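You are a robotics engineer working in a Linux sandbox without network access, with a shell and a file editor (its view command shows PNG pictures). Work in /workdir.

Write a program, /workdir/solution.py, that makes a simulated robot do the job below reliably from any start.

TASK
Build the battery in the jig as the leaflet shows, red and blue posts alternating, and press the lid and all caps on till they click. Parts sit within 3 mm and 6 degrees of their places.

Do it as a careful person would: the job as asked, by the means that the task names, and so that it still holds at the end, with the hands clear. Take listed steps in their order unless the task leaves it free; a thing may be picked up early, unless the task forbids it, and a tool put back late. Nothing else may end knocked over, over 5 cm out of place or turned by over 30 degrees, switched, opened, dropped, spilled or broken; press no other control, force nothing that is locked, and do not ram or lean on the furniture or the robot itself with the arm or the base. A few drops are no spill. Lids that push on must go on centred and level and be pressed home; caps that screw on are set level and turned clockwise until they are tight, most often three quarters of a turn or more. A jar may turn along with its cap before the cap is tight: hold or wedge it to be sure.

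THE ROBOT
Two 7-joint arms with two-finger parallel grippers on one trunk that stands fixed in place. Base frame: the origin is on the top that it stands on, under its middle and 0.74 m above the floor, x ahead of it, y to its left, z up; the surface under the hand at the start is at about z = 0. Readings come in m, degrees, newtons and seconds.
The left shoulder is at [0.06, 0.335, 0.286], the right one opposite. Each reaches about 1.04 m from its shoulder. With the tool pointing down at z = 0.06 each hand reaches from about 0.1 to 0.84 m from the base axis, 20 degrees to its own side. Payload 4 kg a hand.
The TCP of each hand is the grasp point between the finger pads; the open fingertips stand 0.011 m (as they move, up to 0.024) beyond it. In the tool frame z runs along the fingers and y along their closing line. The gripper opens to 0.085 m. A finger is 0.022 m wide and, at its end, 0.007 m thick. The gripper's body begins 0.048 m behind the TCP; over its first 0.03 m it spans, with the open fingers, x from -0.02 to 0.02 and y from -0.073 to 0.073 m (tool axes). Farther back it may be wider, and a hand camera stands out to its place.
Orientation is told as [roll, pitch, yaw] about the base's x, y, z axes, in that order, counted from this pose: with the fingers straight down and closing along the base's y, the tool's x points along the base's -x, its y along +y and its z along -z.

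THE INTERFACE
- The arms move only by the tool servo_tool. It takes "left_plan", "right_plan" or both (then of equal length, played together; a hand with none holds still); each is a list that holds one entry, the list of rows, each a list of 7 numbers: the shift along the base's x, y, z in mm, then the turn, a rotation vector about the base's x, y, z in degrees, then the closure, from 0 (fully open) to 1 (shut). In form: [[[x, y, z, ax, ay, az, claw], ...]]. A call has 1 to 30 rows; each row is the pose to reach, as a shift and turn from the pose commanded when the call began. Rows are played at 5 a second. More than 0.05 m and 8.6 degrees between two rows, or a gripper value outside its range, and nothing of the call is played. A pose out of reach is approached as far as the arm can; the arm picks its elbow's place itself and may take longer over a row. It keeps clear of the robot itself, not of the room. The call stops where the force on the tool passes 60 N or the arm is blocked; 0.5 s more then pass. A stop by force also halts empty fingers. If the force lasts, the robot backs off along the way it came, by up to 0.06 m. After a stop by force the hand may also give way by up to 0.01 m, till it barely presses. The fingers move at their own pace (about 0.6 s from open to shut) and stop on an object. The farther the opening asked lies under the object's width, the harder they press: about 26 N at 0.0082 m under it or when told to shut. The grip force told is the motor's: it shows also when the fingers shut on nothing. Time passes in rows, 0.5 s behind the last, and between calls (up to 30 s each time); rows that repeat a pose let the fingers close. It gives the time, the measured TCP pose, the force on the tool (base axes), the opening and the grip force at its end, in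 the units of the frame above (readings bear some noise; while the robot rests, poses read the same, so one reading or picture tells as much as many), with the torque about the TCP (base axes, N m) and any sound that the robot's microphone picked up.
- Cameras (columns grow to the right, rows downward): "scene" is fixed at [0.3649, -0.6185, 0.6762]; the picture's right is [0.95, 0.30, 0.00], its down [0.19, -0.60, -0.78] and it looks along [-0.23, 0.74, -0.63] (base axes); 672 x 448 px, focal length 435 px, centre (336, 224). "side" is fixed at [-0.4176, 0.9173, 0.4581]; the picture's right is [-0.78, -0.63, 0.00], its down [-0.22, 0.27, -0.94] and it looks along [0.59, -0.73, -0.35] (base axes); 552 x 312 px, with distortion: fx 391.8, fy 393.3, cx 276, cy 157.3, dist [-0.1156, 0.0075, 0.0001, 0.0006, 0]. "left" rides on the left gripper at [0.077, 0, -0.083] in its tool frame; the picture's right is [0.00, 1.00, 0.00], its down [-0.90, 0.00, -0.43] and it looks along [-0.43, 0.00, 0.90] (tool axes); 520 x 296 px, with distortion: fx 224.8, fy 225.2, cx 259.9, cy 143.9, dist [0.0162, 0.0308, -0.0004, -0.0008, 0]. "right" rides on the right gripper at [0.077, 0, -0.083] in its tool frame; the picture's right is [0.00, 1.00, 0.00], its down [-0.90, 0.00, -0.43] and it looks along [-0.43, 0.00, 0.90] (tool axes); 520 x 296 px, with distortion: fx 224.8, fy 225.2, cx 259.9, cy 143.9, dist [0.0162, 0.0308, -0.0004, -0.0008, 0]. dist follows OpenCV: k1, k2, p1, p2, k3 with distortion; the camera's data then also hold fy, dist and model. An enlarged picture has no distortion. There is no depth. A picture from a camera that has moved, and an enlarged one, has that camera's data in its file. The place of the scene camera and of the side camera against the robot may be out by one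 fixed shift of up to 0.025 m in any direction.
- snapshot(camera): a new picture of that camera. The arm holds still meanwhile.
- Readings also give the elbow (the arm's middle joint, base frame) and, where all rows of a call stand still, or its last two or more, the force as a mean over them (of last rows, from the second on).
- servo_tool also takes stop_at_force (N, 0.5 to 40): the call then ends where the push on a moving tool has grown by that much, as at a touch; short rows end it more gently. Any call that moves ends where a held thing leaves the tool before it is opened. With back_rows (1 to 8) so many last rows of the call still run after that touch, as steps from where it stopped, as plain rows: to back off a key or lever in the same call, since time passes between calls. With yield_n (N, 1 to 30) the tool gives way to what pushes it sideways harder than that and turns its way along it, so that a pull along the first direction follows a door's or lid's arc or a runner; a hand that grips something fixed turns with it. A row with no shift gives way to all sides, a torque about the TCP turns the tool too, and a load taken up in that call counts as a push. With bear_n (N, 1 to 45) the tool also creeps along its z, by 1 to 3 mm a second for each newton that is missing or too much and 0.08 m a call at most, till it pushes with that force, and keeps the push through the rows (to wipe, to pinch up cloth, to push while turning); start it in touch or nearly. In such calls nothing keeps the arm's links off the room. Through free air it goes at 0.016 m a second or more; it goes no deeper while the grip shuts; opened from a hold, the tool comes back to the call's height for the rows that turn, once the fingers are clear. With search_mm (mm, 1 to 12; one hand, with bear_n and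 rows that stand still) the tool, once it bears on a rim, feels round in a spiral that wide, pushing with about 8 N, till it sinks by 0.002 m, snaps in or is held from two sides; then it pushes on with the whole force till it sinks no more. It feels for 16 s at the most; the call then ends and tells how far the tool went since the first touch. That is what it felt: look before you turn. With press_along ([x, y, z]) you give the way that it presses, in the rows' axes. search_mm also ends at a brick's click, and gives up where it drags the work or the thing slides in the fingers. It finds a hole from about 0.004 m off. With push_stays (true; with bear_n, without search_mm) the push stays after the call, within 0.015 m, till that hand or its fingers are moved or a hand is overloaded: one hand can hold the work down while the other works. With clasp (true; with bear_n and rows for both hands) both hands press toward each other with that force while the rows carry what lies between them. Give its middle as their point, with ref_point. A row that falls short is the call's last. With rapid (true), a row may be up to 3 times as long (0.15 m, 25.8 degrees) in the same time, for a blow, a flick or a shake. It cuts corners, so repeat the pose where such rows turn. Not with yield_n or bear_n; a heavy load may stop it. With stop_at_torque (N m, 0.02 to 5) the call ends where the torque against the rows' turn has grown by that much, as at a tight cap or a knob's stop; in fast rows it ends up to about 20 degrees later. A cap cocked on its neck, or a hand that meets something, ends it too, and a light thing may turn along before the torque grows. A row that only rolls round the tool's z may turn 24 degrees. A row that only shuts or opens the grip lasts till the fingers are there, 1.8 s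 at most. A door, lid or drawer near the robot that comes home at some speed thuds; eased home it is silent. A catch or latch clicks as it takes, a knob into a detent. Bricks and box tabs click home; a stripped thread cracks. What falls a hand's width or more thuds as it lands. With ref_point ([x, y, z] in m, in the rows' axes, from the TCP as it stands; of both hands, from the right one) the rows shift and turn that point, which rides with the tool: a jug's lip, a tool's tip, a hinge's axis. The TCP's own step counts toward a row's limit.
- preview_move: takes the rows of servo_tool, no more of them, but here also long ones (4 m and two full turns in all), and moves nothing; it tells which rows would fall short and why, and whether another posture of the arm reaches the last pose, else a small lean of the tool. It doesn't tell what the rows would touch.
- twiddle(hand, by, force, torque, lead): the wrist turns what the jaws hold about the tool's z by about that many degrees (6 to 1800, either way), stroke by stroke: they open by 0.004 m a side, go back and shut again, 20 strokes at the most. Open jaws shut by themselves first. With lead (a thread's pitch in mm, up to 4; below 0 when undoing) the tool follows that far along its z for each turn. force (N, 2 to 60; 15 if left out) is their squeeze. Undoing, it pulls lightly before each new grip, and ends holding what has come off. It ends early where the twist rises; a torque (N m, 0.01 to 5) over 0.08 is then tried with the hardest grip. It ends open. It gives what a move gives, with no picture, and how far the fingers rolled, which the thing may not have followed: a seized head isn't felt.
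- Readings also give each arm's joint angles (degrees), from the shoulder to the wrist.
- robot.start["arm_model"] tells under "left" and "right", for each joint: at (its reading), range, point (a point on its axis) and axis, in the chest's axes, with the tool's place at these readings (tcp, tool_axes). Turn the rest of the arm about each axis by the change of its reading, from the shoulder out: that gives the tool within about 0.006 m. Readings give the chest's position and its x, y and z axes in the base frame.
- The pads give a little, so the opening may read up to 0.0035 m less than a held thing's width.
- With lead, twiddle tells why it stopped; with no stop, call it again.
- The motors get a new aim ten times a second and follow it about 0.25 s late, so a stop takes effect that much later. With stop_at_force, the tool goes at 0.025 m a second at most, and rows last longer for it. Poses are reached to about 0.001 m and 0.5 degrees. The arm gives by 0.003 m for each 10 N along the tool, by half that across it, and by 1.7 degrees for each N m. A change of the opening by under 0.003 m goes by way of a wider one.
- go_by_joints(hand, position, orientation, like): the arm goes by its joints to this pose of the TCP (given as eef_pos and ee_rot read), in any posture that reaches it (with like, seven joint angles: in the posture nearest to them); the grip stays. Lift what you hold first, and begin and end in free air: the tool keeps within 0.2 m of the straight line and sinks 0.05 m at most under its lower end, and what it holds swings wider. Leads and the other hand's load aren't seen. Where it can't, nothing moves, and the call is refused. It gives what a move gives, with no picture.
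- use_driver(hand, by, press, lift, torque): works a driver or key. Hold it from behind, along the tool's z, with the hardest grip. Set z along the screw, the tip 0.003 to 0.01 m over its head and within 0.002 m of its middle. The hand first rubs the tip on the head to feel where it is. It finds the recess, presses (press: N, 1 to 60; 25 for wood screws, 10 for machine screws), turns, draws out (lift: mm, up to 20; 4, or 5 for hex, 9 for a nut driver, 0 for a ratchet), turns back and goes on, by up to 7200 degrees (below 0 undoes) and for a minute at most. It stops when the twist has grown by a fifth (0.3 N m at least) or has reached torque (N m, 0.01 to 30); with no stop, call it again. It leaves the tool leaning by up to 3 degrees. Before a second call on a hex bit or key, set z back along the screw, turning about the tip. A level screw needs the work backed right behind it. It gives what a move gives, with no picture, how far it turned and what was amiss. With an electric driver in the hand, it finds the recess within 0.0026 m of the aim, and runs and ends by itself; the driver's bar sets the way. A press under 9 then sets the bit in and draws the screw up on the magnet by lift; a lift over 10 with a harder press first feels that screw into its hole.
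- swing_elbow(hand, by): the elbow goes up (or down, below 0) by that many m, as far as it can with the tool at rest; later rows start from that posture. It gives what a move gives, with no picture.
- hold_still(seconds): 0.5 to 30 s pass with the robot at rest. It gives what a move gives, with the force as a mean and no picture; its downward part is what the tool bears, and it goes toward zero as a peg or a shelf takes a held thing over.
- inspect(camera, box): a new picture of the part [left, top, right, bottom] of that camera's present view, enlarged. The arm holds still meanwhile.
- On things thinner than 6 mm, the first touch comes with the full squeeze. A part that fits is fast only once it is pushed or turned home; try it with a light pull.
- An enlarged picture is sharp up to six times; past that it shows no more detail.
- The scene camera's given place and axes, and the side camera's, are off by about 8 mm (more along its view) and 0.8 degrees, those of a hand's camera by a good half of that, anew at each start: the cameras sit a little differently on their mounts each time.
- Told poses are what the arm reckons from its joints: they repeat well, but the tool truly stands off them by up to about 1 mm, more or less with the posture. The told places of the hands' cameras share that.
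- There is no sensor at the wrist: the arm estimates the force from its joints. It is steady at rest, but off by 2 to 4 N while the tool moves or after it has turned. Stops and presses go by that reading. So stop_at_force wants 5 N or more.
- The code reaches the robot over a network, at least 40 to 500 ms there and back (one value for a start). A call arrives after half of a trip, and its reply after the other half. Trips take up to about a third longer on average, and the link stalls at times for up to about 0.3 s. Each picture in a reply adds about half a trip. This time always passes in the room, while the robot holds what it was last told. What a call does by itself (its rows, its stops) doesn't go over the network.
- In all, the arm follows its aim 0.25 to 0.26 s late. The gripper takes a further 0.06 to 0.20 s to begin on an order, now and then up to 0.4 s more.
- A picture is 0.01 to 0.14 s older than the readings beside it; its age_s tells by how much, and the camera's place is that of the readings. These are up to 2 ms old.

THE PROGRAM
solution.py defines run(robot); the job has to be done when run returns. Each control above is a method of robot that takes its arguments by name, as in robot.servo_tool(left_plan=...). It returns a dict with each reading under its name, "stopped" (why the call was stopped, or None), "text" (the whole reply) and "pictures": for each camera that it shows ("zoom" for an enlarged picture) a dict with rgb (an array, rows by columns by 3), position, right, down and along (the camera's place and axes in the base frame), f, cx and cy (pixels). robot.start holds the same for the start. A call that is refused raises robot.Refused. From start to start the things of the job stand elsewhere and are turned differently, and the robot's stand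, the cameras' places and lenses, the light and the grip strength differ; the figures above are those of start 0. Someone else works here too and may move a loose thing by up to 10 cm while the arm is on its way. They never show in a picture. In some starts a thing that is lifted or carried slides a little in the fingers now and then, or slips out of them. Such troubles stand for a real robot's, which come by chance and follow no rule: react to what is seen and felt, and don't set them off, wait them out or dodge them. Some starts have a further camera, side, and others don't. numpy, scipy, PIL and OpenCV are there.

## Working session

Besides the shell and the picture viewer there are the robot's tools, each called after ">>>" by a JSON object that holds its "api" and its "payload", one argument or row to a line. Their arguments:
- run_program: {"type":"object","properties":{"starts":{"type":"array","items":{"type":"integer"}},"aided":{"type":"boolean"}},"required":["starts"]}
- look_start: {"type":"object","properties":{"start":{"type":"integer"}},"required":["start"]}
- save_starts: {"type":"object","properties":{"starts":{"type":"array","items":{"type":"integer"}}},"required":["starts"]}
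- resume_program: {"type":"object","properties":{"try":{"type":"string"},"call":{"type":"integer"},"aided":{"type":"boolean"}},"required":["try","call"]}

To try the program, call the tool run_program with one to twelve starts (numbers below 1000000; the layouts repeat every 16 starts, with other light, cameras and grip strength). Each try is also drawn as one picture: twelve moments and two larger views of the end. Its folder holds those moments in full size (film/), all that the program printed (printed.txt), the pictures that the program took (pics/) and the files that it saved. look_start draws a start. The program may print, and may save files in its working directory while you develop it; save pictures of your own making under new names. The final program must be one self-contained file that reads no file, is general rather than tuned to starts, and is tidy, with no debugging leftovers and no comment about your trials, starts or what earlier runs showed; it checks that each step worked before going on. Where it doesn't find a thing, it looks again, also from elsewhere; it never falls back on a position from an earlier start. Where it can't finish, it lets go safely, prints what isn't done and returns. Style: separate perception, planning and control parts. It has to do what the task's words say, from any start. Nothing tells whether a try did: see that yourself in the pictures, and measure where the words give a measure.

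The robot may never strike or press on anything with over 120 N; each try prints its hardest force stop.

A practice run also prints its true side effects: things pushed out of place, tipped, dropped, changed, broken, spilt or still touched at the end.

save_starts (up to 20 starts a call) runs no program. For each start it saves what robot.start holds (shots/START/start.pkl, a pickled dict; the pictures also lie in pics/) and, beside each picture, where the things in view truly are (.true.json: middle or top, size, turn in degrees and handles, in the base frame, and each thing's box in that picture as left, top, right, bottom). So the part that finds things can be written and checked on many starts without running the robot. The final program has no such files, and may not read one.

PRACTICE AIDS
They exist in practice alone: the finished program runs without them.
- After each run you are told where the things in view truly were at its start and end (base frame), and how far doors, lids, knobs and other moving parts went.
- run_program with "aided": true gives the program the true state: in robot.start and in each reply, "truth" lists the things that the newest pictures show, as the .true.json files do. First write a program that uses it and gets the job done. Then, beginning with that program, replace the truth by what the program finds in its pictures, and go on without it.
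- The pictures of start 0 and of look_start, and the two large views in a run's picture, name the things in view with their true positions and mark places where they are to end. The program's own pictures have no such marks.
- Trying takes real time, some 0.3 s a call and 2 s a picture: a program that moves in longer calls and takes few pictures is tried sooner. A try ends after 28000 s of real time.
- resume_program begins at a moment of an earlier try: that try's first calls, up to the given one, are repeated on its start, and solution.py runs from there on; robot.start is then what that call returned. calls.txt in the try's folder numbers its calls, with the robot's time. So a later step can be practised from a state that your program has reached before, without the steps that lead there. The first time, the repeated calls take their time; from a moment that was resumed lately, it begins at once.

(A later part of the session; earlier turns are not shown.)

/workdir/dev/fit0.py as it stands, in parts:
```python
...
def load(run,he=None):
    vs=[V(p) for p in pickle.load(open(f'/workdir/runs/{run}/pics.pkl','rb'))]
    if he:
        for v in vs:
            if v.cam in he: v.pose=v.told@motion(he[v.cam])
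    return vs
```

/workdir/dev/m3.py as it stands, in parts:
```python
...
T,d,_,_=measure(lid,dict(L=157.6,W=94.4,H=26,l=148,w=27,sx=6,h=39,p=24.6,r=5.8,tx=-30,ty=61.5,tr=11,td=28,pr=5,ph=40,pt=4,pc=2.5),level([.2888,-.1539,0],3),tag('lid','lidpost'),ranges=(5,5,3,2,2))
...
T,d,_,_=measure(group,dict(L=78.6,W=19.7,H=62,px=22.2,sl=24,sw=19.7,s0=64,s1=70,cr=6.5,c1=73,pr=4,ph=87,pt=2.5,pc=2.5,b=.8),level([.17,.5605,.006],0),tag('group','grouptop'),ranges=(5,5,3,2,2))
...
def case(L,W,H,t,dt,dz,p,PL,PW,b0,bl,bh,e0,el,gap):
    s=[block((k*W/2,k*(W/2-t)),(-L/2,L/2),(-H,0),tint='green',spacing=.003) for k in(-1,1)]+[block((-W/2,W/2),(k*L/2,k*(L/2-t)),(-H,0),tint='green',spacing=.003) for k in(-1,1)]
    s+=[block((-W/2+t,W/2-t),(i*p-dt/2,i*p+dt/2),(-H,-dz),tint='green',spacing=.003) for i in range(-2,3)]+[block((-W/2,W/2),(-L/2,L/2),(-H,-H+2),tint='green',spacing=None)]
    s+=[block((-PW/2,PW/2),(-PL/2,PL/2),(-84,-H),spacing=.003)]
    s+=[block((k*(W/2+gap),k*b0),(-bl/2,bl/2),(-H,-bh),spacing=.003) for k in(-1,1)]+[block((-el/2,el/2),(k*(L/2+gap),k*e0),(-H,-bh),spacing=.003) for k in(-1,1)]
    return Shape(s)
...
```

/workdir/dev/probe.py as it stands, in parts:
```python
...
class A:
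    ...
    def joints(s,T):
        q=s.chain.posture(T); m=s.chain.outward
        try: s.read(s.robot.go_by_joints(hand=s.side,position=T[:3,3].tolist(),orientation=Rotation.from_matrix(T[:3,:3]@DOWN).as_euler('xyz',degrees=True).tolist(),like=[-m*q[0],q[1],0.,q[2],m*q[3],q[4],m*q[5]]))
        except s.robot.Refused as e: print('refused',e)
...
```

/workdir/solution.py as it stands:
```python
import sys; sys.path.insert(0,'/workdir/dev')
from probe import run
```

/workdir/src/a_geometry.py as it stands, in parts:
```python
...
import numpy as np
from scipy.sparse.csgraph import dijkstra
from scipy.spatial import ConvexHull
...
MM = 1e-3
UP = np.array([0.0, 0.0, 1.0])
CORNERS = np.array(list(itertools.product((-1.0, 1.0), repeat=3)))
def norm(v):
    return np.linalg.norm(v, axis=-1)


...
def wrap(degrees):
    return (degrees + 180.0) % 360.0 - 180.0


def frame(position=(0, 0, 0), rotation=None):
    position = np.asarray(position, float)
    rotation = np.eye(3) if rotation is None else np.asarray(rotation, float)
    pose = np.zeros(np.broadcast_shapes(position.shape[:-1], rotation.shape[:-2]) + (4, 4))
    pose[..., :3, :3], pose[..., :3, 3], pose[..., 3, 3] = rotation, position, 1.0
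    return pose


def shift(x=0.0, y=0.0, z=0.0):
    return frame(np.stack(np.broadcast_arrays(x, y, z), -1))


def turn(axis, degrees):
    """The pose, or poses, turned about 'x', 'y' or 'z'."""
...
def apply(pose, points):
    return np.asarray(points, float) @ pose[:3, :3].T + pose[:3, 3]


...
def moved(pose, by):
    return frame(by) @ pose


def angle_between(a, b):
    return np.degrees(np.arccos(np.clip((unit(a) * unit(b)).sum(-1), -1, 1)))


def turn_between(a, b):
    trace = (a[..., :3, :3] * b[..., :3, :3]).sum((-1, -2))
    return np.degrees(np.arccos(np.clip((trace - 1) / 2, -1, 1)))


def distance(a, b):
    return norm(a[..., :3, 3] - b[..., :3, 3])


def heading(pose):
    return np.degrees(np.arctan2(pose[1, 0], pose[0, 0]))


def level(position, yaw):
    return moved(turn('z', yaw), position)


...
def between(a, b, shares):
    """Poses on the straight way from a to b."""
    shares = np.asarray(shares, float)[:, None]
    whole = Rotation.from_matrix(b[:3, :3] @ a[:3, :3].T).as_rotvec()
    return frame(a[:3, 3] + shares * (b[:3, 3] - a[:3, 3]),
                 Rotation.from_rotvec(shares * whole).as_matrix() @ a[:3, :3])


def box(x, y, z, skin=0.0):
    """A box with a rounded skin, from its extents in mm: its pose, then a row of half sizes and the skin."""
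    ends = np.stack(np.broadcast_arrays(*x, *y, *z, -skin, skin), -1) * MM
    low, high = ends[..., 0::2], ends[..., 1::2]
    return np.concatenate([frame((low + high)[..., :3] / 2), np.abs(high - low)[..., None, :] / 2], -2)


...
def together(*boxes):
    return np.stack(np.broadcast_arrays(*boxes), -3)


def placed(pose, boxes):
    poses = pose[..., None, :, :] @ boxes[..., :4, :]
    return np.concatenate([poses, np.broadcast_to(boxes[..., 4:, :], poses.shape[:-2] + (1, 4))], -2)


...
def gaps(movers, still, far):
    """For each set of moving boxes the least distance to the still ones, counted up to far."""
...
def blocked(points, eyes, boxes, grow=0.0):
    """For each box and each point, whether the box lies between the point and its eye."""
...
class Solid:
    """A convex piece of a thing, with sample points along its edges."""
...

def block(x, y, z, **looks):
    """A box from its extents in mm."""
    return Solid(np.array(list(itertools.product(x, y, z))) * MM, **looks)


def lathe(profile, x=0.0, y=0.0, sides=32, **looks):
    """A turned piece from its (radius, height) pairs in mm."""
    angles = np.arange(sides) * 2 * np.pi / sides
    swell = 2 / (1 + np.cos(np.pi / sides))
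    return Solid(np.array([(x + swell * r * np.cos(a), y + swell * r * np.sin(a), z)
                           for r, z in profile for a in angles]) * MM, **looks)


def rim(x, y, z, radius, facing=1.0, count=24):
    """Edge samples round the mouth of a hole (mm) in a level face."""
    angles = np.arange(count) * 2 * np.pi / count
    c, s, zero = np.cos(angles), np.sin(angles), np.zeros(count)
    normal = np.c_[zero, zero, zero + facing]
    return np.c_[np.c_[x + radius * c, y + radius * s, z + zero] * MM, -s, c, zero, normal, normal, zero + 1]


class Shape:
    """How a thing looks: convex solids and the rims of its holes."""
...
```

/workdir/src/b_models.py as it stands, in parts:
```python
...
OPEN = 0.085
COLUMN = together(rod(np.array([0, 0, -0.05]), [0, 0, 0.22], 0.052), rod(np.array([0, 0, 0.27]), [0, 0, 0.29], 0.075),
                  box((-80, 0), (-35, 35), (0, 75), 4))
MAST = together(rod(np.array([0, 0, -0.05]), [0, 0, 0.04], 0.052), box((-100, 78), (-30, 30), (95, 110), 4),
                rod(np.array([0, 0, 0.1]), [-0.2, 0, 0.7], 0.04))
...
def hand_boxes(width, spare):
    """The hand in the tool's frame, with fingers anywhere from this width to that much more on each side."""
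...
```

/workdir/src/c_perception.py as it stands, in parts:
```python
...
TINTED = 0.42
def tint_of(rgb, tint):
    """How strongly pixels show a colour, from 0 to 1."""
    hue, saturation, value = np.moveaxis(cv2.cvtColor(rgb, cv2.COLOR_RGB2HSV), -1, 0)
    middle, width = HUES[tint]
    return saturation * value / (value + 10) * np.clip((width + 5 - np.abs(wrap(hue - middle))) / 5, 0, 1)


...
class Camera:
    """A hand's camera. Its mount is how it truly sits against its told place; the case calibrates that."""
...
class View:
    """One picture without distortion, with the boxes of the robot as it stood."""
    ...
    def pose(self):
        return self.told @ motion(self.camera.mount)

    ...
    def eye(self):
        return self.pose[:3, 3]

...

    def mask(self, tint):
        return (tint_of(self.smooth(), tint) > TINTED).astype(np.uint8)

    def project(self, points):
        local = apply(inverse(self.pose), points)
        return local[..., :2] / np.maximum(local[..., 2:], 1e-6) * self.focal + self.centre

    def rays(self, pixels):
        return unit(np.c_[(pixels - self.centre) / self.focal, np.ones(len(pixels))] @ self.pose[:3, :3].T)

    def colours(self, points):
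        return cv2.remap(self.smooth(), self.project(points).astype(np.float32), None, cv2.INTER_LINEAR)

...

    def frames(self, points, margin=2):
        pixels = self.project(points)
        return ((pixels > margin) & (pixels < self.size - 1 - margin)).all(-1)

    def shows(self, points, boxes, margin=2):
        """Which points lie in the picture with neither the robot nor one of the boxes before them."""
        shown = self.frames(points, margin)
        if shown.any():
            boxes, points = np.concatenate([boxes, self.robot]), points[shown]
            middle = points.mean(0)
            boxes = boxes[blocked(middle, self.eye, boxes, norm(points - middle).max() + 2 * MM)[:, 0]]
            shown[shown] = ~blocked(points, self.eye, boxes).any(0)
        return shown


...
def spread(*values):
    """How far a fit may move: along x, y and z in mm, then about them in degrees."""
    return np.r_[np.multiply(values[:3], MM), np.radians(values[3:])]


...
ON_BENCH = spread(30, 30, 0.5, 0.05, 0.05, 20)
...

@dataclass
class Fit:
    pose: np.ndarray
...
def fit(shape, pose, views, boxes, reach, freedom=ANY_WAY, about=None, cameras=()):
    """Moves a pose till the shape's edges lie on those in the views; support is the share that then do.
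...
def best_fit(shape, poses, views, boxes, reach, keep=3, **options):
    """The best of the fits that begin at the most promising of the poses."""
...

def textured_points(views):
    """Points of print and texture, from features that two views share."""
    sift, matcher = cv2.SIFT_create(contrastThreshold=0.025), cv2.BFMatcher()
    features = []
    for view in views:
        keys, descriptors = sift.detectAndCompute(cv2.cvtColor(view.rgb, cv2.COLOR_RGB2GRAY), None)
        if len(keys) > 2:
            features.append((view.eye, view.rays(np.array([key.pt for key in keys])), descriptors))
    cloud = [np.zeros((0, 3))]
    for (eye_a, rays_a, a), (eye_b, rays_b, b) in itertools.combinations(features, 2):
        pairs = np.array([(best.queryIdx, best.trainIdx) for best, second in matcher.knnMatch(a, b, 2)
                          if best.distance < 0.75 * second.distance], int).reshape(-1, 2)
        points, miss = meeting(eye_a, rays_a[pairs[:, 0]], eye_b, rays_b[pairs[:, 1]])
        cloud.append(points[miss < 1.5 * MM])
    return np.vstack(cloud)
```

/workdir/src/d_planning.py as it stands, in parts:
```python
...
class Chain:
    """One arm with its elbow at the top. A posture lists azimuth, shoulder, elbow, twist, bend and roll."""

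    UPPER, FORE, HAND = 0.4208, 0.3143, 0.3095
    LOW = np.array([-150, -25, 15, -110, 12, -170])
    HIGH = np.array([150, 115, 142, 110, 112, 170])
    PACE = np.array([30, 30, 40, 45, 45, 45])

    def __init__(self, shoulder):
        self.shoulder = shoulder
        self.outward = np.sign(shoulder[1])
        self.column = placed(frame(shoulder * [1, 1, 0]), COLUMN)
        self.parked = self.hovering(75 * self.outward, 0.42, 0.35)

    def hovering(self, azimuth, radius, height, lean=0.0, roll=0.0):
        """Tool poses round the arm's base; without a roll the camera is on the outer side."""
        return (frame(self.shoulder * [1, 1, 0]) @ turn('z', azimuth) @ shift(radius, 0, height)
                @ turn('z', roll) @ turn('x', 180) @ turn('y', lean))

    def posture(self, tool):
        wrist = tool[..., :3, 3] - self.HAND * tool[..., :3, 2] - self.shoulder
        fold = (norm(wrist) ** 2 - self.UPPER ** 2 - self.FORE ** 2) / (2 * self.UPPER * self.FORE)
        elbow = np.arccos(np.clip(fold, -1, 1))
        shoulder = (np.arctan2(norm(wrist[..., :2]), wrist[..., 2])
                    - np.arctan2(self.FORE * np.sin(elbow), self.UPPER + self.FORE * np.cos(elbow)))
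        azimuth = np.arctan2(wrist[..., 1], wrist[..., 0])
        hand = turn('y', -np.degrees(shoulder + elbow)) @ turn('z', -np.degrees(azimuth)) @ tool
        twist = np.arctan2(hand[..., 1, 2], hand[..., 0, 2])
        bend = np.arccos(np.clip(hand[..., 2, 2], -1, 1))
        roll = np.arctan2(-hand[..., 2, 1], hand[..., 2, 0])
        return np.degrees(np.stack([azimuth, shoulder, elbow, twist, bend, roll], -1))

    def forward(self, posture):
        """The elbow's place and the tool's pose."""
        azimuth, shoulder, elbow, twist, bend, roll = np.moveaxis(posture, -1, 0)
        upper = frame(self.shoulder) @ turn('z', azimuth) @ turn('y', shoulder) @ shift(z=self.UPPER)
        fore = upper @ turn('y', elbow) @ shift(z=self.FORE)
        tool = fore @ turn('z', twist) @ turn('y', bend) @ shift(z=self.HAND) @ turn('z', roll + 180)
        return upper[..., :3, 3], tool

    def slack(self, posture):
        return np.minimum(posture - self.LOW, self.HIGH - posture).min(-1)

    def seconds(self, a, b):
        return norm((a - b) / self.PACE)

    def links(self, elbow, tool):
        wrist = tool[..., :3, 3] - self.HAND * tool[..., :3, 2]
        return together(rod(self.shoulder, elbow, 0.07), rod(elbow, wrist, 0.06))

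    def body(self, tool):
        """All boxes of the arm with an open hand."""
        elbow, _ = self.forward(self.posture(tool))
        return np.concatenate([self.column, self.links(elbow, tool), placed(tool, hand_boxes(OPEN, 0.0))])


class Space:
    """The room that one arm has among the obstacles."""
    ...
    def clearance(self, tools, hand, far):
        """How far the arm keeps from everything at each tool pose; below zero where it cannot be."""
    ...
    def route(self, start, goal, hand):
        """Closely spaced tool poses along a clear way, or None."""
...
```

View /workdir/dev/a.png

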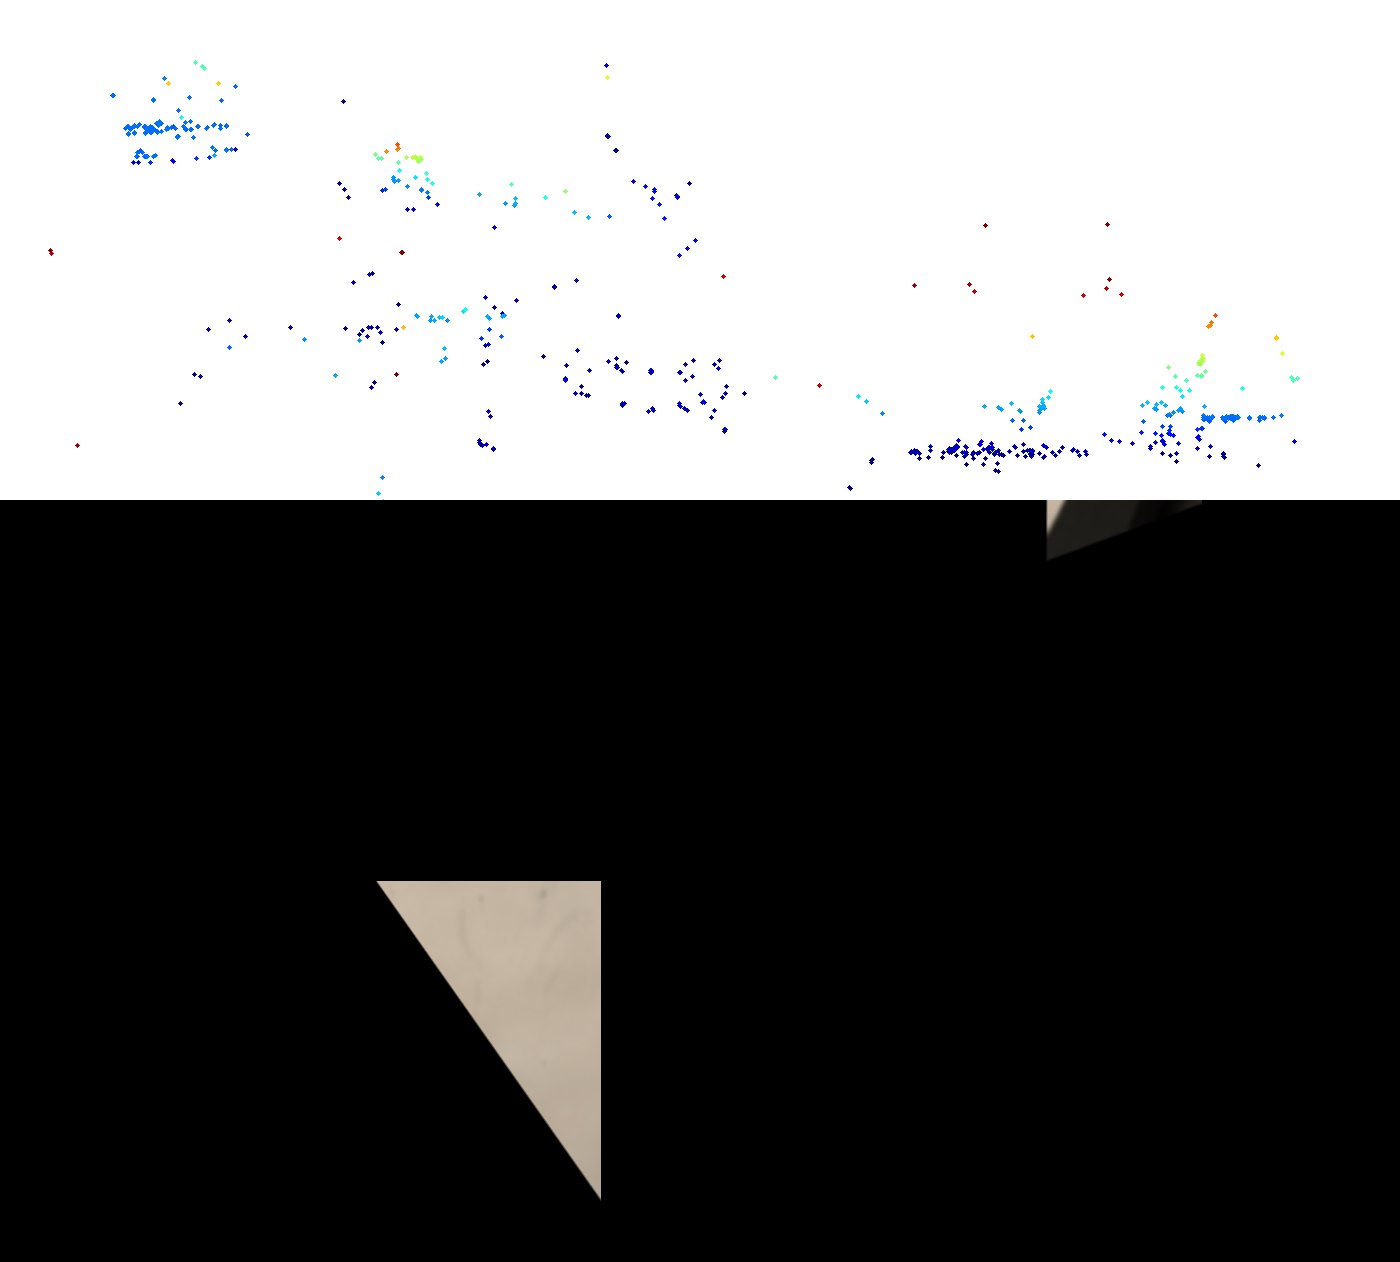

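```bash
cd /workdir && sed -n 5,24p dev/m3.py | cut -c1-330; cat >> src/b_models.py <<'E'


@dataclass
class Pinch:
    """Where pads can hold a part: the frame's y is the closing line, the patch its half size in x and z (mm)."""

    pose: np.ndarray
    width: float
    patch: tuple
    cost: float = 0.0


@dataclass(eq=False)
class Kind:
    """A sort of thing. Marks are its coloured spots, spins its symmetries, rests its poses on the bench."""

    name: str
    shape: Shape
    boxes: np.ndarray = None
    count: int = 1
    marks: dict = field(default_factory=dict)
    pinches: list = field(default_factory=list)
    spins: np.ndarray = field(default_factory=lambda: turn('z', [0]))
    rests: list = field(default_factory=list)
    rise: float = 0.0

    def __post_init__(self):
        if self.boxes is None:
            self.boxes = together(*[box(*np.c_[solid.vertices.min(0), solid.vertices.max(0)] / MM)
                                    for solid in self.shape.solids])
        self.rests = [moved(rest, -apply(rest, self.shape.vertices)[:, 2].min() * UP) for rest in self.rests]

    @property
    def round(self):
        return len(self.spins) > 4


# In the case's frame the label faces -x and cell 1, at the red mark, lies towards +y.
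CELL_Y = (2.5 - np.arange(6)) * 24.6
POST_X = 22.25
CELL_FLOOR = 12.0
COLLAR_TOP = 73.0
LID_SEAT = 78.0
VENT_X, STRIP_TOP = 6.0, 38.8
TERMINAL_X, TERMINAL_SEAT = -30.0, 28.8
TERMINAL_Y = {'red': 61.5, 'blue': -61.5}
COARSE, FINE = {'spacing': 3 * MM}, {'spacing': 1.2 * MM}
ALL_ROUND = turn('z', np.arange(0, 360, 15))
FLIPS = np.array([np.eye(4), turn('x', 180), turn('y', 180), turn('z', 180)])

CASE = Kind(
    'case', Shape([block((-43.4, 43.4), (-75.1, 75.1), (8, 84), tint='green', **COARSE)]),
    together(*[box((s * 40.8, s * 43.4), (-75.1, 75.1), (8, 84)) for s in (-1, 1)],
             *[box((-43.4, 43.4), (s * 72.5, s * 75.1), (8, 84)) for s in (-1, 1)],
             *[box((-41, 41), (y + 11, y + 13.6), (8, 81)) for y in CELL_Y[1:]],
             box((-70.5, 70.5), (-102.5, 102.5), (0, 8)),
             *[box((s * 43.4, s * 56), (-60, 60), (0, 25.5)) for s in (-1, 1)],
             *[box((-30, 30), (s * 75.1, s * 87.7), (0, 25.5)) for s in (-1, 1)]),
    marks={'red': (-43.4, 60.5, 62), 'blue': (-43.4, -60.5, 62)})

RACK_SLOT = Kind('rack', Shape([block((-58.5, 58.5), (-30, 30), (0, 6), **COARSE)]
                               + [block((-38, 38), (s * 10.5, s * 15.5), (6, 16), **COARSE) for s in (-1, 1)]))

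LINK_TRAY = Kind('link tray', Shape([block((-124.3, 124.3), (-33.7, 33.7), (0, 6), **COARSE)] + [
    block((-111.7, 111.7), (s * 15.6, s * 21.6), (6, 13.8), **COARSE) for s in (-1, 1)]))

CAP_TRAY = Kind('cap tray', Shape(
    [block((-53, 53), (-97.6, 97.6), (0, 6), **COARSE), block((-40.1, 40.1), (-38.6, 85.9), (6, 17), **COARSE),
     block((-40, 40), (-86.5, -55.8), (6, 16.8), **COARSE)],
    [rim(x, y, 17, 6.3, count=12) for x in (-27.6, 27.6) for y in (-24.5, 23.7, 71.9)]))

GROUP = Kind(
    'plate group',
    Shape([block((-39, 39), (-9.85, 9.85), (0, 62.5), **COARSE)] + [
        solid for x, tint in ((-POST_X, 'red'), (POST_X, 'blue')) for solid in (
            block((x - 12.15, x + 12.15), (-10.1, 10.1), (63.7, 68.9), bevel=1, tint=tint),
            lathe([(6.55, 68.9), (6.55, COLLAR_TOP)], x, sides=20, tint=tint, creases=False),
            lathe([(4.05, COLLAR_TOP), (4.05, 84.7), (2.55, 87)], x, sides=20, creases=False))]),
    count=6, marks={'red': (-POST_X, 0, 69), 'blue': (POST_X, 0, 69)},
    pinches=[Pinch(level([0, 0, 79.5 * MM], 90), 52.6 * MM, (1, 5.2)),
             Pinch(shift(z=50 * MM), 20.2 * MM, (11, 12), 1), Pinch(level([0, 0, 40 * MM], 90), 78 * MM, (8, 12), 6)],
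    rests=[np.eye(4), turn('x', 90), turn('x', -90)], rise=0.08)

LINK = Kind(
    'cell link',
    Shape([block((-20.5, 20.5), (-7.75, 7.75), (-5, 5), tint='yellow', **FINE)],
          [rim(x, 0, 5 * side, 5.37, side) for x in (-12.3, 12.3) for side in (-1, 1)]),
    count=5, marks={'yellow': (0, 0, 0)},
    pinches=[Pinch(np.eye(4), 15.5 * MM, (9, 5)), Pinch(turn('x', 90), 10 * MM, (7, 7.5), 1),
             Pinch(turn('z', 90), 41 * MM, (7.5, 5), 3)],
    spins=FLIPS, rests=[np.eye(4), turn('x', 90)], rise=0.02)

LID = Kind(
    'lid',
    Shape([block((-47.1, 47.1), (-78.7, 78.7), (0, 26.4), **COARSE),
           block((VENT_X - 13.65, VENT_X + 13.65), (-74.3, 74.3), (26.4, STRIP_TOP), **COARSE)] + [
        solid for tint, y in TERMINAL_Y.items() for solid in (
            lathe([(11, 26.4), (11, TERMINAL_SEAT)], TERMINAL_X, y, tint=tint, creases=False),
            lathe([(5, TERMINAL_SEAT), (5, 37.1), (4, 40)], TERMINAL_X, y, sides=20, creases=False))],
        [rim(VENT_X, y, STRIP_TOP, 6.15) for y in CELL_Y]),
    marks={tint: (TERMINAL_X, y, TERMINAL_SEAT) for tint, y in TERMINAL_Y.items()},
    pinches=[Pinch(level(np.array([VENT_X, 0, 33]) * MM, 90), 27.6 * MM, (10, 5.8))],
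    rests=[np.eye(4)], rise=0.028)

VENT_CAP = Kind(
    'vent cap',
    Shape([lathe(profile, tint='yellow', creases=False, **FINE)
           for profile in ([(4, -11), (5.5, -8.5), (5.5, -1)], [(9, -1), (9, 9.7), (8, 11)])]),
    count=6, marks={'yellow': (0, 0, 2)}, pinches=[Pinch(shift(z=4.5 * MM), 18 * MM, (1.5, 5.2))],
    spins=ALL_ROUND, rests=[np.eye(4), turn('y', 90), turn('y', 180)], rise=0.016)

TERMINAL_CAP = {tint: Kind(
    f'{tint} terminal cap', Shape([lathe([(9.5, -8.5), (9.5, 4.1), (8, 8.5)], tint=tint, **FINE)]),
    marks={tint: (0, 0, 0)}, pinches=[Pinch(shift(z=-1.5 * MM), 19 * MM, (1.5, 5.5))],
    spins=ALL_ROUND, rests=[np.eye(4), turn('y', 90), turn('y', 180)], rise=0.017) for tint in TERMINAL_Y}

PARTS = [GROUP, LID, LINK, VENT_CAP, *TERMINAL_CAP.values()]


@dataclass(eq=False)
class Thing:
    """A thing where it is believed to be, with the views that showed it there."""

    kind: Kind
    pose: np.ndarray
    views: list = field(default_factory=list)
    fitted: bool = False
    failures: int = 0

    @property
    def middle(self):
        return apply(self.pose, self.kind.shape.middle)

    def boxes(self):
        return placed(self.pose, self.kind.boxes)

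    def mark(self, tint):
        return apply(self.pose, np.multiply(self.kind.marks[tint], MM))


class Bench:
    """All that is known to be on the bench; the fence stands for what is not."""

    def __init__(self):
        self.things = []
        self.fence = together(box((250, 900), (-1500, 1500), (0, 300)), box((-500, 900), (-1500, 1500), (0, 120)),
                              box((660, 900), (-1500, 1500), (0, 1500)))

    def add(self, kind, pose, views=()):
        self.things.append(Thing(kind, pose, list(views)))
        return self.things[-1]

    def all(self, kind):
        return [thing for thing in self.things if thing.kind is kind]

    def loose(self, *kinds):
        return [thing for thing in self.things if thing.kind in kinds and not thing.fitted]

    def lacks(self, kind):
        return len(self.all(kind)) < kind.count

    def boxes(self, *without):
        return np.concatenate([MAST] + [thing.boxes() for thing in self.things if thing not in without])
E
python3 - <<'E'
s=open('/workdir/src/a_geometry.py').read()
s=s.replace('''def block(x, y, z, **looks):
    """A box from its extents in mm."""
    return Solid(np.array(list(itertools.product(x, y, z))) * MM, **looks)''','''def block(x, y, z, bevel=0.0, **looks):
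    """A cuboid from its extents in mm."""
    corners = np.array(list(itertools.product(sorted(x), sorted(y), sorted(z))))
    cut = np.vstack([corners - bevel * CORNERS * (1 - axis) for axis in np.eye(3)])
    return Solid(np.unique(cut, axis=0) * MM, **looks)''')
open('/workdir/src/a_geometry.py','w').write(s)
s=open('/workdir/src/c_perception.py').read()
s=s[:s.index("def textured_points")]
s=s.replace('''    def mask(self, tint):''','''    @functools.cached_property
    def clear(self):
        """A coarse mask of where the robot does not stand in the picture."""
        columns, rows = np.meshgrid(*[np.arange(2, size + 4, 4.0) for size in self.size])
        ends = self.eye + self.rays(np.c_[columns.ravel(), rows.ravel()])
        return ~blocked(ends, self.eye, self.robot, 3 * MM).any(0).reshape(rows.shape)

    def clear_at(self, pixels):
        inside = np.clip(pixels, 2, self.size - 3)
        cells = (inside // 4).astype(int)
        return (inside == pixels).all(-1) & self.clear[cells[..., 1], cells[..., 0]]

    def mask(self, tint):''')
s=s.replace('''    def frames(self, points, margin=2):
        pixels = self.project(points)
        return ((pixels > margin) & (pixels < self.size - 1 - margin)).all(-1)

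''','').replace('''        shown = self.frames(points, margin)
''','''        pixels = self.project(points)
        shown = ((pixels > margin) & (pixels < self.size - 1 - margin)).all(-1)
''')
s+='''class Overhead:
    """The bench as if seen from straight above, put together from wide views."""

    CELL = 3 * MM

    def __init__(self, views):
        self.views = views
        self.grid = np.stack(np.meshgrid(np.arange(-32, 224), np.arange(-320, 320), 0, indexing='ij'),
                             -1)[:, :, 0] * self.CELL

    def mean(self, height, measure):
        points, total, count = self.grid + height * UP, 0.0, 1.0
        for view in self.views:
            seen = view.clear_at(view.project(points))
            total, count = total + measure(view.colours(points)) * seen, count + seen
        return total / count

    def patch(self, tint, height, size):
        """The middle of the largest patch of a colour."""
        strength = cv2.GaussianBlur(self.mean(height, lambda rgb: tint_of(rgb, tint) > TINTED) ** 3,
                                    (0, 0), size / self.CELL)
        return self.grid.reshape(-1, 3)[strength.argmax()]

    def edges(self, height):
        """Edges at that height, as complex numbers whose angle is twice the edge's direction."""
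        def measure(rgb):
            light = np.log(rgb + 20)
            square = ((cv2.Sobel(light, -1, 0, 1) * 1j - cv2.Sobel(light, -1, 1, 0)) ** 2).sum(-1)
            return square / (np.abs(square) + 0.3)
        return self.mean(height, measure)

    def places(self, shape, count=8):
        """The poses on the bench at which the shape's level top edges best meet those that are seen."""
        s = shape.samples
        s = s[(np.abs(s[:, 5]) < 0.01) & (np.maximum(s[:, 8], s[:, 11]) > 0.3)]
        heights = s[:, 2].round(3)
        spectra = {height: fft2(self.edges(height).astype(np.complex64)) for height in set(heights)}
        found = []
        for yaw in np.arange(0, 360, 1.5):
            cells = np.rint(apply(turn('z', yaw), s[:, :3]) / self.CELL).astype(int)
            directions = ((s[:, 3] + 1j * s[:, 4]) * np.exp(1j * np.radians(yaw))) ** 2
            product = 0
            for height, spectrum in spectra.items():
                template = np.zeros_like(spectrum)
                np.add.at(template, tuple(cells[heights == height, :2].T), directions[heights == height])
                product = product + spectrum * fft2(template).conj()
            score = ifft2(product).real
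            found.append((score.max(), level(self.grid.reshape(-1, 3)[score.argmax()], yaw)))
        return distinct([pose for _, pose in sorted(found, key=lambda f: -f[0])], count,
                        lambda a, b: distance(a, b) < 0.02 and turn_between(a, b) < 8)


def distinct(items, count, alike):
    """The first so many items of which no two are alike."""
    kept = []
    for item in items:
        if len(kept) < count and not any(alike(item, other) for other in kept):
            kept.append(item)
    return kept


def find_case(views):
    """The green case, to a few mm."""
    middle = Overhead(views).patch('green', 0.07, 0.03)
    poses = [level(middle, yaw) for yaw in range(-90, 90, 10)]
    return best_fit(CASE.shape, poses, views, MAST, 0.02, freedom=spread(30, 30, 5, 0.05, 0.05, 20))


def label_to_front(pose, views, boxes):
    """The case's pose, turned so that the wall with the red and the blue mark is its front."""
    def evidence(case):
        votes = [0.0]
        for view, tint in itertools.product(views, CASE.marks):
            point = case.mark(tint)[None]
            if angle_between(view.eye - point[0], -case.pose[:3, 0]) < 82 and view.shows(point, boxes)[0]:
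                colour = view.colours(point[None])
                votes.append((tint_of(colour, tint) - tint_of(colour, 'green')).item())
        return np.mean(votes)
    return max((Thing(CASE, pose @ turn('z', yaw)) for yaw in (0, 180)), key=evidence).pose
'''
open('/workdir/src/c_perception.py','w').write(s)
s=open('/workdir/src/a_geometry.py').read()
s=s.replace("from scipy.sparse","from scipy.fft import fft2, ifft2\nfrom scipy.sparse")
open('/workdir/src/a_geometry.py','w').write(s)
s=open('/workdir/src/d_planning.py').read()
s=s.replace("LOW = np.array([-150, -25, 15,","LOW = np.array([-150, 2, 15,")
s=s.replace('''        self.parked = self.hovering(75 * self.outward, 0.42, 0.35)
''','''        lattice = self.hovering(*np.array(list(itertools.product(
            range(-112, 113, 14), (0.22, 0.32, 0.42, 0.52, 0.62), (0.16, 0.25, 0.35), (0, 25), range(-150, 151, 60)))).T)
        self.viewpoints = lattice[self.slack(self.posture(lattice)) > 10]
''')
s=s.replace('''    def posture(self, tool):''','''    def parked(self, roll=0.0):
        return self.hovering(60 * self.outward, 0.46, 0.35, roll=roll)

    def posture(self, tool):''')
s=s.replace('''    def body(self, tool):
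        """All boxes of the arm with an open hand."""
        elbow, _ = self.forward(self.posture(tool))
        return np.concatenate([self.column, self.links(elbow, tool), placed(tool, hand_boxes(OPEN, 0.0))])
''','''    def body(self, tool, hand, elbow=None):
        elbow = self.forward(self.posture(tool))[0] if elbow is None else elbow
        return np.concatenate([self.column, self.links(elbow, tool), placed(tool, hand)])
''')
s+='''

# ---- Where to look from -------------------------------------------------------------------------------

@dataclass(eq=False)
class Target:
    """A place that is to be seen from several sides and, if turning, with the hand turned differently."""

    point: np.ndarray
    radius: float
    wanted: int = 3
    turning: bool = False
    views: list = field(default_factory=list)

    def worth(self, lenses):
        sight = lenses[:, :3, 3] - self.point
        novelty = np.ones(len(lenses))
        for view in self.views:
            novelty = np.minimum(novelty, angle_between(sight, view.eye - self.point) / 35)
            if self.turning:
                novelty = np.minimum(novelty, turn_between(lenses, view.pose) / 100)
        return (novelty > 0.45) * (angle_between(sight, UP) < 55) * (novelty * np.minimum(0.33 / norm(sight), 1)) ** 2


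def best_viewpoint(space, camera, now, targets, boxes):
    """The value and the tool pose of the arm's best next view, and the targets that it shows."""
    chain, points = space.chain, np.array([target.point for target in targets])
    tools, lenses = chain.viewpoints, chain.viewpoints @ camera.on_tool
    pixels, depth = camera.pixels(tools, points)
    margin = (np.array([target.radius for target in targets]) * 0.8 * camera.focal / depth)[..., None]
    gains = np.stack([target.worth(lenses) for target in targets], 1)
    gains *= ((pixels > margin) & (pixels < camera.size * [1, 0.72] - margin)).all(-1)
    efforts = 4 + chain.seconds(chain.posture(tools), chain.posture(now))
    probes = (points[:, None] + np.array([[0, 0, 8], [7, 0, 4], [-7, 0, 4], [0, 7, 4], [0, -7, 4]]) * MM).reshape(-1, 3)
    best = (0.0, None, [])
    for tried, k in enumerate(np.argsort(-gains.sum(1) / efforts)):
        if gains[k].sum() / efforts[k] <= best[0] * (1 + tried / 200):
            break
        hiding = np.concatenate([boxes, chain.body(tools[k], FINGERS)])
        share = 1 - blocked(probes, lenses[k, :3, 3], hiding).any(0).reshape(len(points), -1).mean(1)
        gain = gains[k] * (share > 0.5) * share ** 3
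        if gain.sum() / efforts[k] > best[0] and space.clearance(tools[[k]], OPEN_HAND, 0.03)[0] > 0.02:
            best = (gain.sum() / efforts[k], tools[k], [t for t, g in zip(targets, gain) if g > 0.3 * gain.max()])
    return best
'''
open('/workdir/src/d_planning.py','w').write(s)
s=open('/workdir/src/b_models.py').read()
s=s.replace('''@dataclass
class Pinch:''','''OPEN_HAND = hand_boxes(OPEN, 0.0)
FINGERS = OPEN_HAND[:7]


@dataclass
class Pinch:''')
open('/workdir/src/b_models.py','w').write(s)
E
cat > src/e_control.py <<'E'
# ======================================================================================================
# Control
# ======================================================================================================

FINGERS_DOWN = np.diag([-1.0, 1.0, -1.0])


class Trouble(Exception):
    """A step did not go as planned."""


class Arm:
    """The motions and readings of one arm."""

    def __init__(self, robot, side):
        self.robot, self.side = robot, side
        axes = robot.start['arm_model'][side]['point']
        self.chain = Chain(np.add(robot.start['chest position'], [*axes[0][:2], axes[1][2]]))
        self.read(robot.start)
        self.camera = Camera(robot.start['pictures'][side], self.tool)
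        self.opening = OPEN
        self.load, self.hold = None, None

    def read(self, reply):
        position, angles, elbow, self.joints, self.force, self.width = (
            reply[f'{self.side}_{name}']
            for name in ('eef_pos', 'ee_rot', 'elbow', 'joint angles', 'ft_force', 'grip_width'))
        self.tool = frame(position, Rotation.from_euler('xyz', angles, degrees=True).as_matrix() @ FINGERS_DOWN)
        self.elbow = np.array(elbow)
        return reply

    def hand(self):
        """The boxes of the hand and of what it holds, in the tool's frame."""
        boxes = hand_boxes(min(self.width, OPEN), 0.0)
        return np.concatenate([boxes, placed(self.hold, self.load.kind.boxes)]) if self.load else boxes

    def body(self, pieces=None):
        return self.chain.body(self.tool, self.hand()[:pieces], self.elbow)

    def play(self, poses, **options):
        turns = Rotation.from_matrix(poses[:, :3, :3] @ self.tool[:3, :3].T).as_rotvec(degrees=True)
        rows = np.c_[(poses[:, :3, 3] - self.tool[:3, 3]) / MM, turns, np.full(len(poses), 1 - self.opening / OPEN)]
        return self.read(self.robot.servo_tool(**{f'{self.side}_plan': [rows.tolist()]}, **options))

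    def follow(self, way):
        """Moves along closely spaced poses, with a gentle start and end."""
        stride = 0.035 if self.load else 0.044
        effort = np.r_[0, np.cumsum(np.maximum(distance(way[1:], way[:-1]) / stride,
                                               turn_between(way[1:], way[:-1]) / 7.5) + 1e-9)]
        ends = np.linspace(0, effort[-1], int(effort[-1] / 22) + 2)
        for first, last in zip(ends, ends[1:]):
            count = int(last - first) + 1
            marks = first + (last - first) * np.r_[(np.arange(count) + 0.5) / count, 1, 1]
            reply = self.play(way[np.minimum(np.searchsorted(effort, marks), len(way) - 1)])
            if reply['stopped'] or 'out of reach' in reply['text']:
                raise Trouble(f"the {self.side} arm was held up: {reply['stopped'] or 'out of reach'}")
            if last < ends[-1]:
                self.raise_elbow()

    def glide(self, pose):
        self.follow(between(self.tool, pose, np.linspace(0, 1, 200)))

    def feel(self, pose, force=6.0):
        """Moves slowly to a pose till something pushes back. Tells whether it did, and whether something clicked."""
        count = int(np.clip(distance(self.tool, pose) / (4 * MM) + 1, 2, 30))
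        reply = self.play(between(self.tool, pose, np.arange(1, count + 1) / count), stop_at_force=force)
        if 'out of reach' in reply['text']:
            raise Trouble(f'the {self.side} arm cannot reach that far')
        return bool(reply['stopped']), any(sound in str(reply.get('heard')) for sound in ('snap', 'click'))

    def set_fingers(self, opening):
        self.opening = min(opening, OPEN)
        self.play(np.array([self.tool] * 2))

    def raise_elbow(self, beyond=30):
        """Brings the elbow back to the top where it has wandered."""
        if abs(self.joints[2]) > beyond and self.chain.posture(self.tool)[1] > 8:
            self.read(self.robot.swing_elbow(hand=self.side, by=0.3))

    def unwind(self, pose):
        """Goes by the joints to the standard posture for a pose."""
        posture, sense = self.chain.posture(pose), self.chain.outward
        like = np.insert(posture * [-sense, 1, 1, sense, 1, sense], 2, 0.0)
        angles = Rotation.from_matrix(pose[:3, :3] @ FINGERS_DOWN).as_euler('xyz', degrees=True)
        self.read(self.robot.go_by_joints(hand=self.side, position=pose[:3, 3].tolist(),
                                          orientation=angles.tolist(), like=like.tolist()))

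    def picture(self, point=None, radius=None):
        """The hand camera's whole view, or the part of it round a point."""
        half = middle = self.camera.size / 2
        if point is not None:
            (pixel,), (depth,) = self.camera.pixels(self.tool, point[None])
            ratio = norm(point - apply(self.tool, self.camera.on_tool[:3, 3])) / depth
            half = middle * np.clip(radius * ratio * self.camera.focal / depth / middle[1], 1 / 6, 1)
            middle = np.clip(pixel, half, self.camera.size - half)
        corners = np.rint(np.r_[middle - half, middle + half]).astype(int)
        return self.robot.inspect(camera=self.side, box=corners.tolist())['pictures']['zoom']


class Pilot:
    """Moves the two arms round the things on the bench and round each other."""

    HIGH = 0.36

    def __init__(self, robot, bench):
        self.robot, self.bench = robot, bench
        self.arms = [Arm(robot, 'left'), Arm(robot, 'right')]
        self.busy = self.arms[0]

    def other(self, arm):
        return self.arms[arm is self.arms[0]]

    def space(self, arm, *without, parked=True):
        """The arm's room, with the other arm parked or as it stands."""
        other = self.other(arm)
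        body = other.chain.body(other.chain.parked(), OPEN_HAND) if parked else other.body()
        return Space(arm.chain, np.concatenate([self.bench.boxes(arm.load, *without), self.bench.fence, body]))

    def get_ready(self):
        for arm in self.arms:
            if arm.tool[2, 3] < self.HIGH:
                arm.glide(moved(arm.tool, (self.HIGH - arm.tool[2, 3]) * UP))
            if arm.joints[1] > 0:
                arm.raise_elbow()
        for arm in self.arms:
            if abs(arm.joints[2]) > 30 or arm.chain.slack(arm.chain.posture(arm.tool)) < 0:
                arm.unwind(arm.chain.parked(-arm.chain.outward * np.clip(arm.joints[6], -120, 120)))

    def go(self, arm, goal):
        for last_try in (False, True):
            way = self.space(arm, parked=False).route(arm.tool, goal, arm.hand())
            if way is None:
                raise Trouble(f'the {arm.side} arm finds no way')
            try:
                arm.follow(way)
                return arm.raise_elbow()
            except Trouble as trouble:
                if last_try or 'out of reach' not in str(trouble):
                    raise
                arm.raise_elbow(beyond=5)

    def park(self, arm):
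        goal = arm.chain.parked(-np.clip(arm.chain.posture(arm.tool)[5], -150, 150))
        if distance(arm.tool, goal) > 0.01:
            self.go(arm, goal)

    def travel(self, arm, goal):
        """Takes an arm to a pose; the other one first parks if it is anywhere near the way."""
        chain, other = arm.chain, self.other(arm)
        elbows, tools = chain.forward(np.linspace(chain.posture(arm.tool), chain.posture(goal), 12))
        swept = np.concatenate([chain.links(elbows, tools), placed(tools, arm.hand())], 1)
        if gaps(swept, other.body()[len(COLUMN):], 0.15).min() < 0.15:
            self.park(other)
        self.busy = arm
        self.go(arm, goal)

    def look(self, arm, point=None, radius=None):
        robot = np.concatenate([arm.body(len(FINGERS)), self.other(arm).body()])
        return View(arm.picture(point, radius), arm.camera, robot)
E
cat > src/f_job.py <<'E'
# ======================================================================================================
# The job
# ======================================================================================================

class Scout:
    """Finds the things on the bench with the hands' cameras."""

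    def __init__(self, pilot, bench):
        self.pilot, self.bench = pilot, bench

    def sweep(self, radius=0.34):
        """Wide views from an arc round each arm's base."""
        views = []
        for arm in self.pilot.arms:
            roll = -120 * np.sign(arm.chain.posture(arm.tool)[5])
            tools = arm.chain.hovering(np.arange(-84, 109, 24) * arm.chain.outward, radius, Pilot.HIGH, 25, roll)
            for tool in tools[self.pilot.space(arm).clearance(tools, OPEN_HAND, 0.02) > 0.01]:
                self.pilot.travel(arm, tool)
                views.append(self.pilot.look(arm))
        return views

    def study(self, targets, arms=None):
        """Takes enlarged views of each target from several sides."""
        pilot = self.pilot
        while wanting := [target for target in targets if len(target.views) < target.wanted]:
            offers = []
            for arm in arms or pilot.arms:
                boxes = np.concatenate([self.bench.boxes(), pilot.other(arm).body()])
                value, tool, shown = best_viewpoint(pilot.space(arm), arm.camera, arm.tool, wanting, boxes)
                offers.append((value * (1 if arm is pilot.busy else 0.6), arm, tool, shown))
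            value, arm, tool, shown = max(offers, key=lambda offer: offer[0])
            if not shown:
                return
            pilot.travel(arm, tool)
            for target in shown:
                target.views.append(pilot.look(arm, target.point, target.radius))

    def calibrate(self, views):
        """Finds the case and, from views of it, how the hands' cameras truly sit."""
        rough = find_case(views)
        if rough.support < 0.2:
            raise Trouble('the case is not to be seen')
        for arm in self.pilot.arms[::-1]:
            target = Target(apply(rough.pose, [0, 0, 0.07]), 0.1, wanted=4, turning=True)
            self.study([target], [arm])
            views = views + target.views
        jig = placed(rough.pose, CASE.boxes[-5:])
        found = fit(CASE.shape, rough.pose, views, np.concatenate([MAST, jig]), 0.014, ON_BENCH,
                    cameras=[arm.camera for arm in self.pilot.arms])
        if found.support < 0.5:
            raise Trouble('the cameras do not agree on the case')
        return self.bench.add(CASE, label_to_front(found.pose, views, MAST))


def run(robot):
    bench = Bench()
    pilot = Pilot(robot, bench)
    scout = Scout(pilot, bench)
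    pilot.get_ready()
    scout.calibrate(scout.sweep())
E
cat > build.py <<'E'
import glob,sys
text='\n\n\n'.join(open(f).read().strip('\n') for f in sorted(glob.glob('/workdir/src/*.py')))+'\n'
if 'final' not in sys.argv:
    text+='\n\n'+open('/workdir/dev/wrap.py').read()
    for a in sys.argv[1:]: text+='\n\n'+open(f'/workdir/dev/{a}.py').read()
open('/workdir/solution.py','w').write(text); compile(text,'s','exec'); print(text.count('\n'),'lines')
E
cat > dev/wrap.py <<'E'
# ---------------- development wrapper (not part of the final file)
import sys, pickle, time, traceback
np.set_printoptions(precision=4, suppress=True, linewidth=190)
_S = dict(t=0.0, n=0, pics=0, truth={})
def _p(T): 
    return f"[{T[0,3]*1e3:.1f} {T[1,3]*1e3:.1f} {T[2,3]*1e3:.1f} yaw {heading(T):.1f} tilt {angle_between(T[:3,2],UP):.1f}]"
def log(*a): print(f"{_S['t']:.0f}s #{_S['n']}", *a, file=_S.get('log', sys.stdout))
class _Rec:
    def __init__(s, robot):
        s.r = robot; s.start = robot.start; s.Refused = robot.Refused; s.f = open('rec.pkl', 'wb'); s.put('start', {}, robot.start)
    def put(s, name, kw, r):
        r = dict(r); r['pictures'] = {k: dict(p, rgb=cv2.imencode('.png', p['rgb'])[1]) for k, p in r.get('pictures', {}).items()}
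        pickle.dump((name, kw, r), s.f); s.f.flush()
    def __getattr__(s, name):
        def call(**kw):
            _S['n'] += 1
            try: r = getattr(s.r, name)(**kw)
            except s.Refused as e:
                log('REFUSED', name, e); s.put(name, kw, {'refused': str(e)}); raise
            s.put(name, kw, r); _S['t'] = r.get('time', _S['t'])
            extra = [l for l in r['text'].split('\n') if not l.startswith(('left_', 'right_', 'chest', 'time'))]
            if name == 'servo_tool' and extra:
                side = 'left' if 'left_plan' in kw else 'right'
                log('  reply', r[side + '_eef_pos'], 'F', r[side + '_ft_force'], 'w', r[side + '_grip_width'], ' | '.join(extra)[:230])
            elif name in ('swing_elbow', 'go_by_joints'): log('  ' + name, kw['hand'], r[kw['hand'] + '_joint angles'])
            return r
        return call
def _spy(owner, name, show):
    old = owner[name] if isinstance(owner, dict) else getattr(owner, name)
    def new(*a, **k):
        t = time.process_time(); r = old(*a, **k); m = show(r, *a, **k)
        if m: log(name, m, f'cpu {time.process_time()-t:.1f}' if time.process_time() - t > .5 else '')
        return r
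    owner.__setitem__(name, new) if isinstance(owner, dict) else setattr(owner, name, new)
_G = globals()
_spy(Bench, 'add', lambda r, *a: f'{r.kind.name} {_p(r.pose)}')
_spy(Pilot, 'go', lambda r, s, arm, goal: f'{arm.side} {_p(arm.tool)} q {np.round(arm.joints).astype(int)}')
_spy(_G, 'find_case', lambda r, *a: f'{_p(r.pose)} {r.support:.2f}')
_spy(Scout, 'calibrate', lambda r, s, v: str([(a.camera.mount * 1e3).round(1) for a in s.pilot.arms]))
_spy(Trouble, '__init__', lambda r, s, m: 'TROUBLE ' + m)
_run = run
def run(robot):
    _S['log'] = open('log.txt', 'w', buffering=1)
    try: _run(_Rec(robot))
    except BaseException: log(traceback.format_exc()); raise
    log('END cpu', round(time.process_time()))
E
python3 build.py
```

```text
def lid(L,W,H,l,w,sx,h,p,r,tx,ty,tr,td,pr,ph,pt,pc):
    s=[block((-W/2,W/2),(-L/2,L/2),(0,H),spacing=.003),block((sx-w/2,sx+w/2),(-l/2,l/2),(H,h),spacing=.003)]
    for k,t in((1,'red'),(-1,'blue')): s+=[lathe([(tr,H),(tr,td)],tx,k*ty,tint=t),lathe([(pr,td),(pr,ph-pc),(pt,ph)],tx,k*ty)]
    return Shape(s,[rim(sx,(i-2.5)*p,h,r) for i in range(6)])
T,d,_,_=measure(lid,dict(L=157.6,W=94.4,H=26,l=148,w=27,sx=6,h=39,p=24.6,r=5.8,tx=-30,ty=61.5,tr=11,td=28,pr=5,ph=40,pt=4,pc=2.5),level([.2888,-.1539,0],3),tag('lid','lidpost'),ranges=(5,5,3,2,2))
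ims+=[overlay(A[i],[(lid(**d),T)]) for i in (19,21)]
def group(L,W,H,px,sl,sw,s0,s1,cr,c1,pr,ph,pt,pc,b):
    s=[block((-L/2,L/2),(-W/2,W/2),(0,H),spacing=.003)]
    for k,t in((-1,'red'),(1,'blue')):
        half=np.array([sl/2,sw/2,(s1-s0)/2]); vs=np.vstack([CORNERS*(half-b*(1-e)) for e in np.eye(3)])+[k*px,0,(s0+s1)/2]
        s+=[Solid(vs*MM,tint=t),lathe([(cr,s1),(cr,c1)],k*px,0,tint=t),lathe([(pr,c1),(pr,ph-pc),(pt,ph)],k*px,0,sides=16)]
    return Shape(s)
T,d,_,_=measure(group,dict(L=78.6,W=19.7,H=62,px=22.2,sl=24,sw=19.7,s0=64,s1=70,cr=6.5,c1=73,pr=4,ph=87,pt=2.5,pc=2.5,b=.8),level([.17,.5605,.006],0),tag('group','grouptop'),ranges=(5,5,3,2,2))
ims+=[overlay(A[i],[(group(**d),T)]) for i in (40,)]
def case(L,W,H,t,dt,dz,p,PL,PW,b0,bl,bh,e0,el,gap):
    s=[block((k*W/2,k*(W/2-t)),(-L/2,L/2),(-H,0),tint='green',spacing=.003) for k in(-1,1)]+[block((-W/2,W/2),(k*L/2,k*(L/2-t)),(-H,0),tint='green',spacing=.003) for k in(-1,1)]
    s+=[block((-W/2+t,W/2-t),(i*p-dt/2,i*p+dt/2),(-H,-dz),tint='green',spacing=.003) for i in range(-2,3)]+[block((-W/2,W/2),(-L/2,L/2),(-H,-H+2),tint='green',spacing=None)]
    s+=[block((-PW/2,PW/2),(-PL/2,PL/2),(-84,-H),spacing=.003)]
    s+=[block((k*(W/2+gap),k*b0),(-bl/2,bl/2),(-H,-bh),spacing=.003) for k in(-1,1)]+[block((-el/2,el/2),(k*(L/2+gap),k*e0),(-H,-bh),spacing=.003) for k in(-1,1)]
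    return Shape(s)
1222 lines
```

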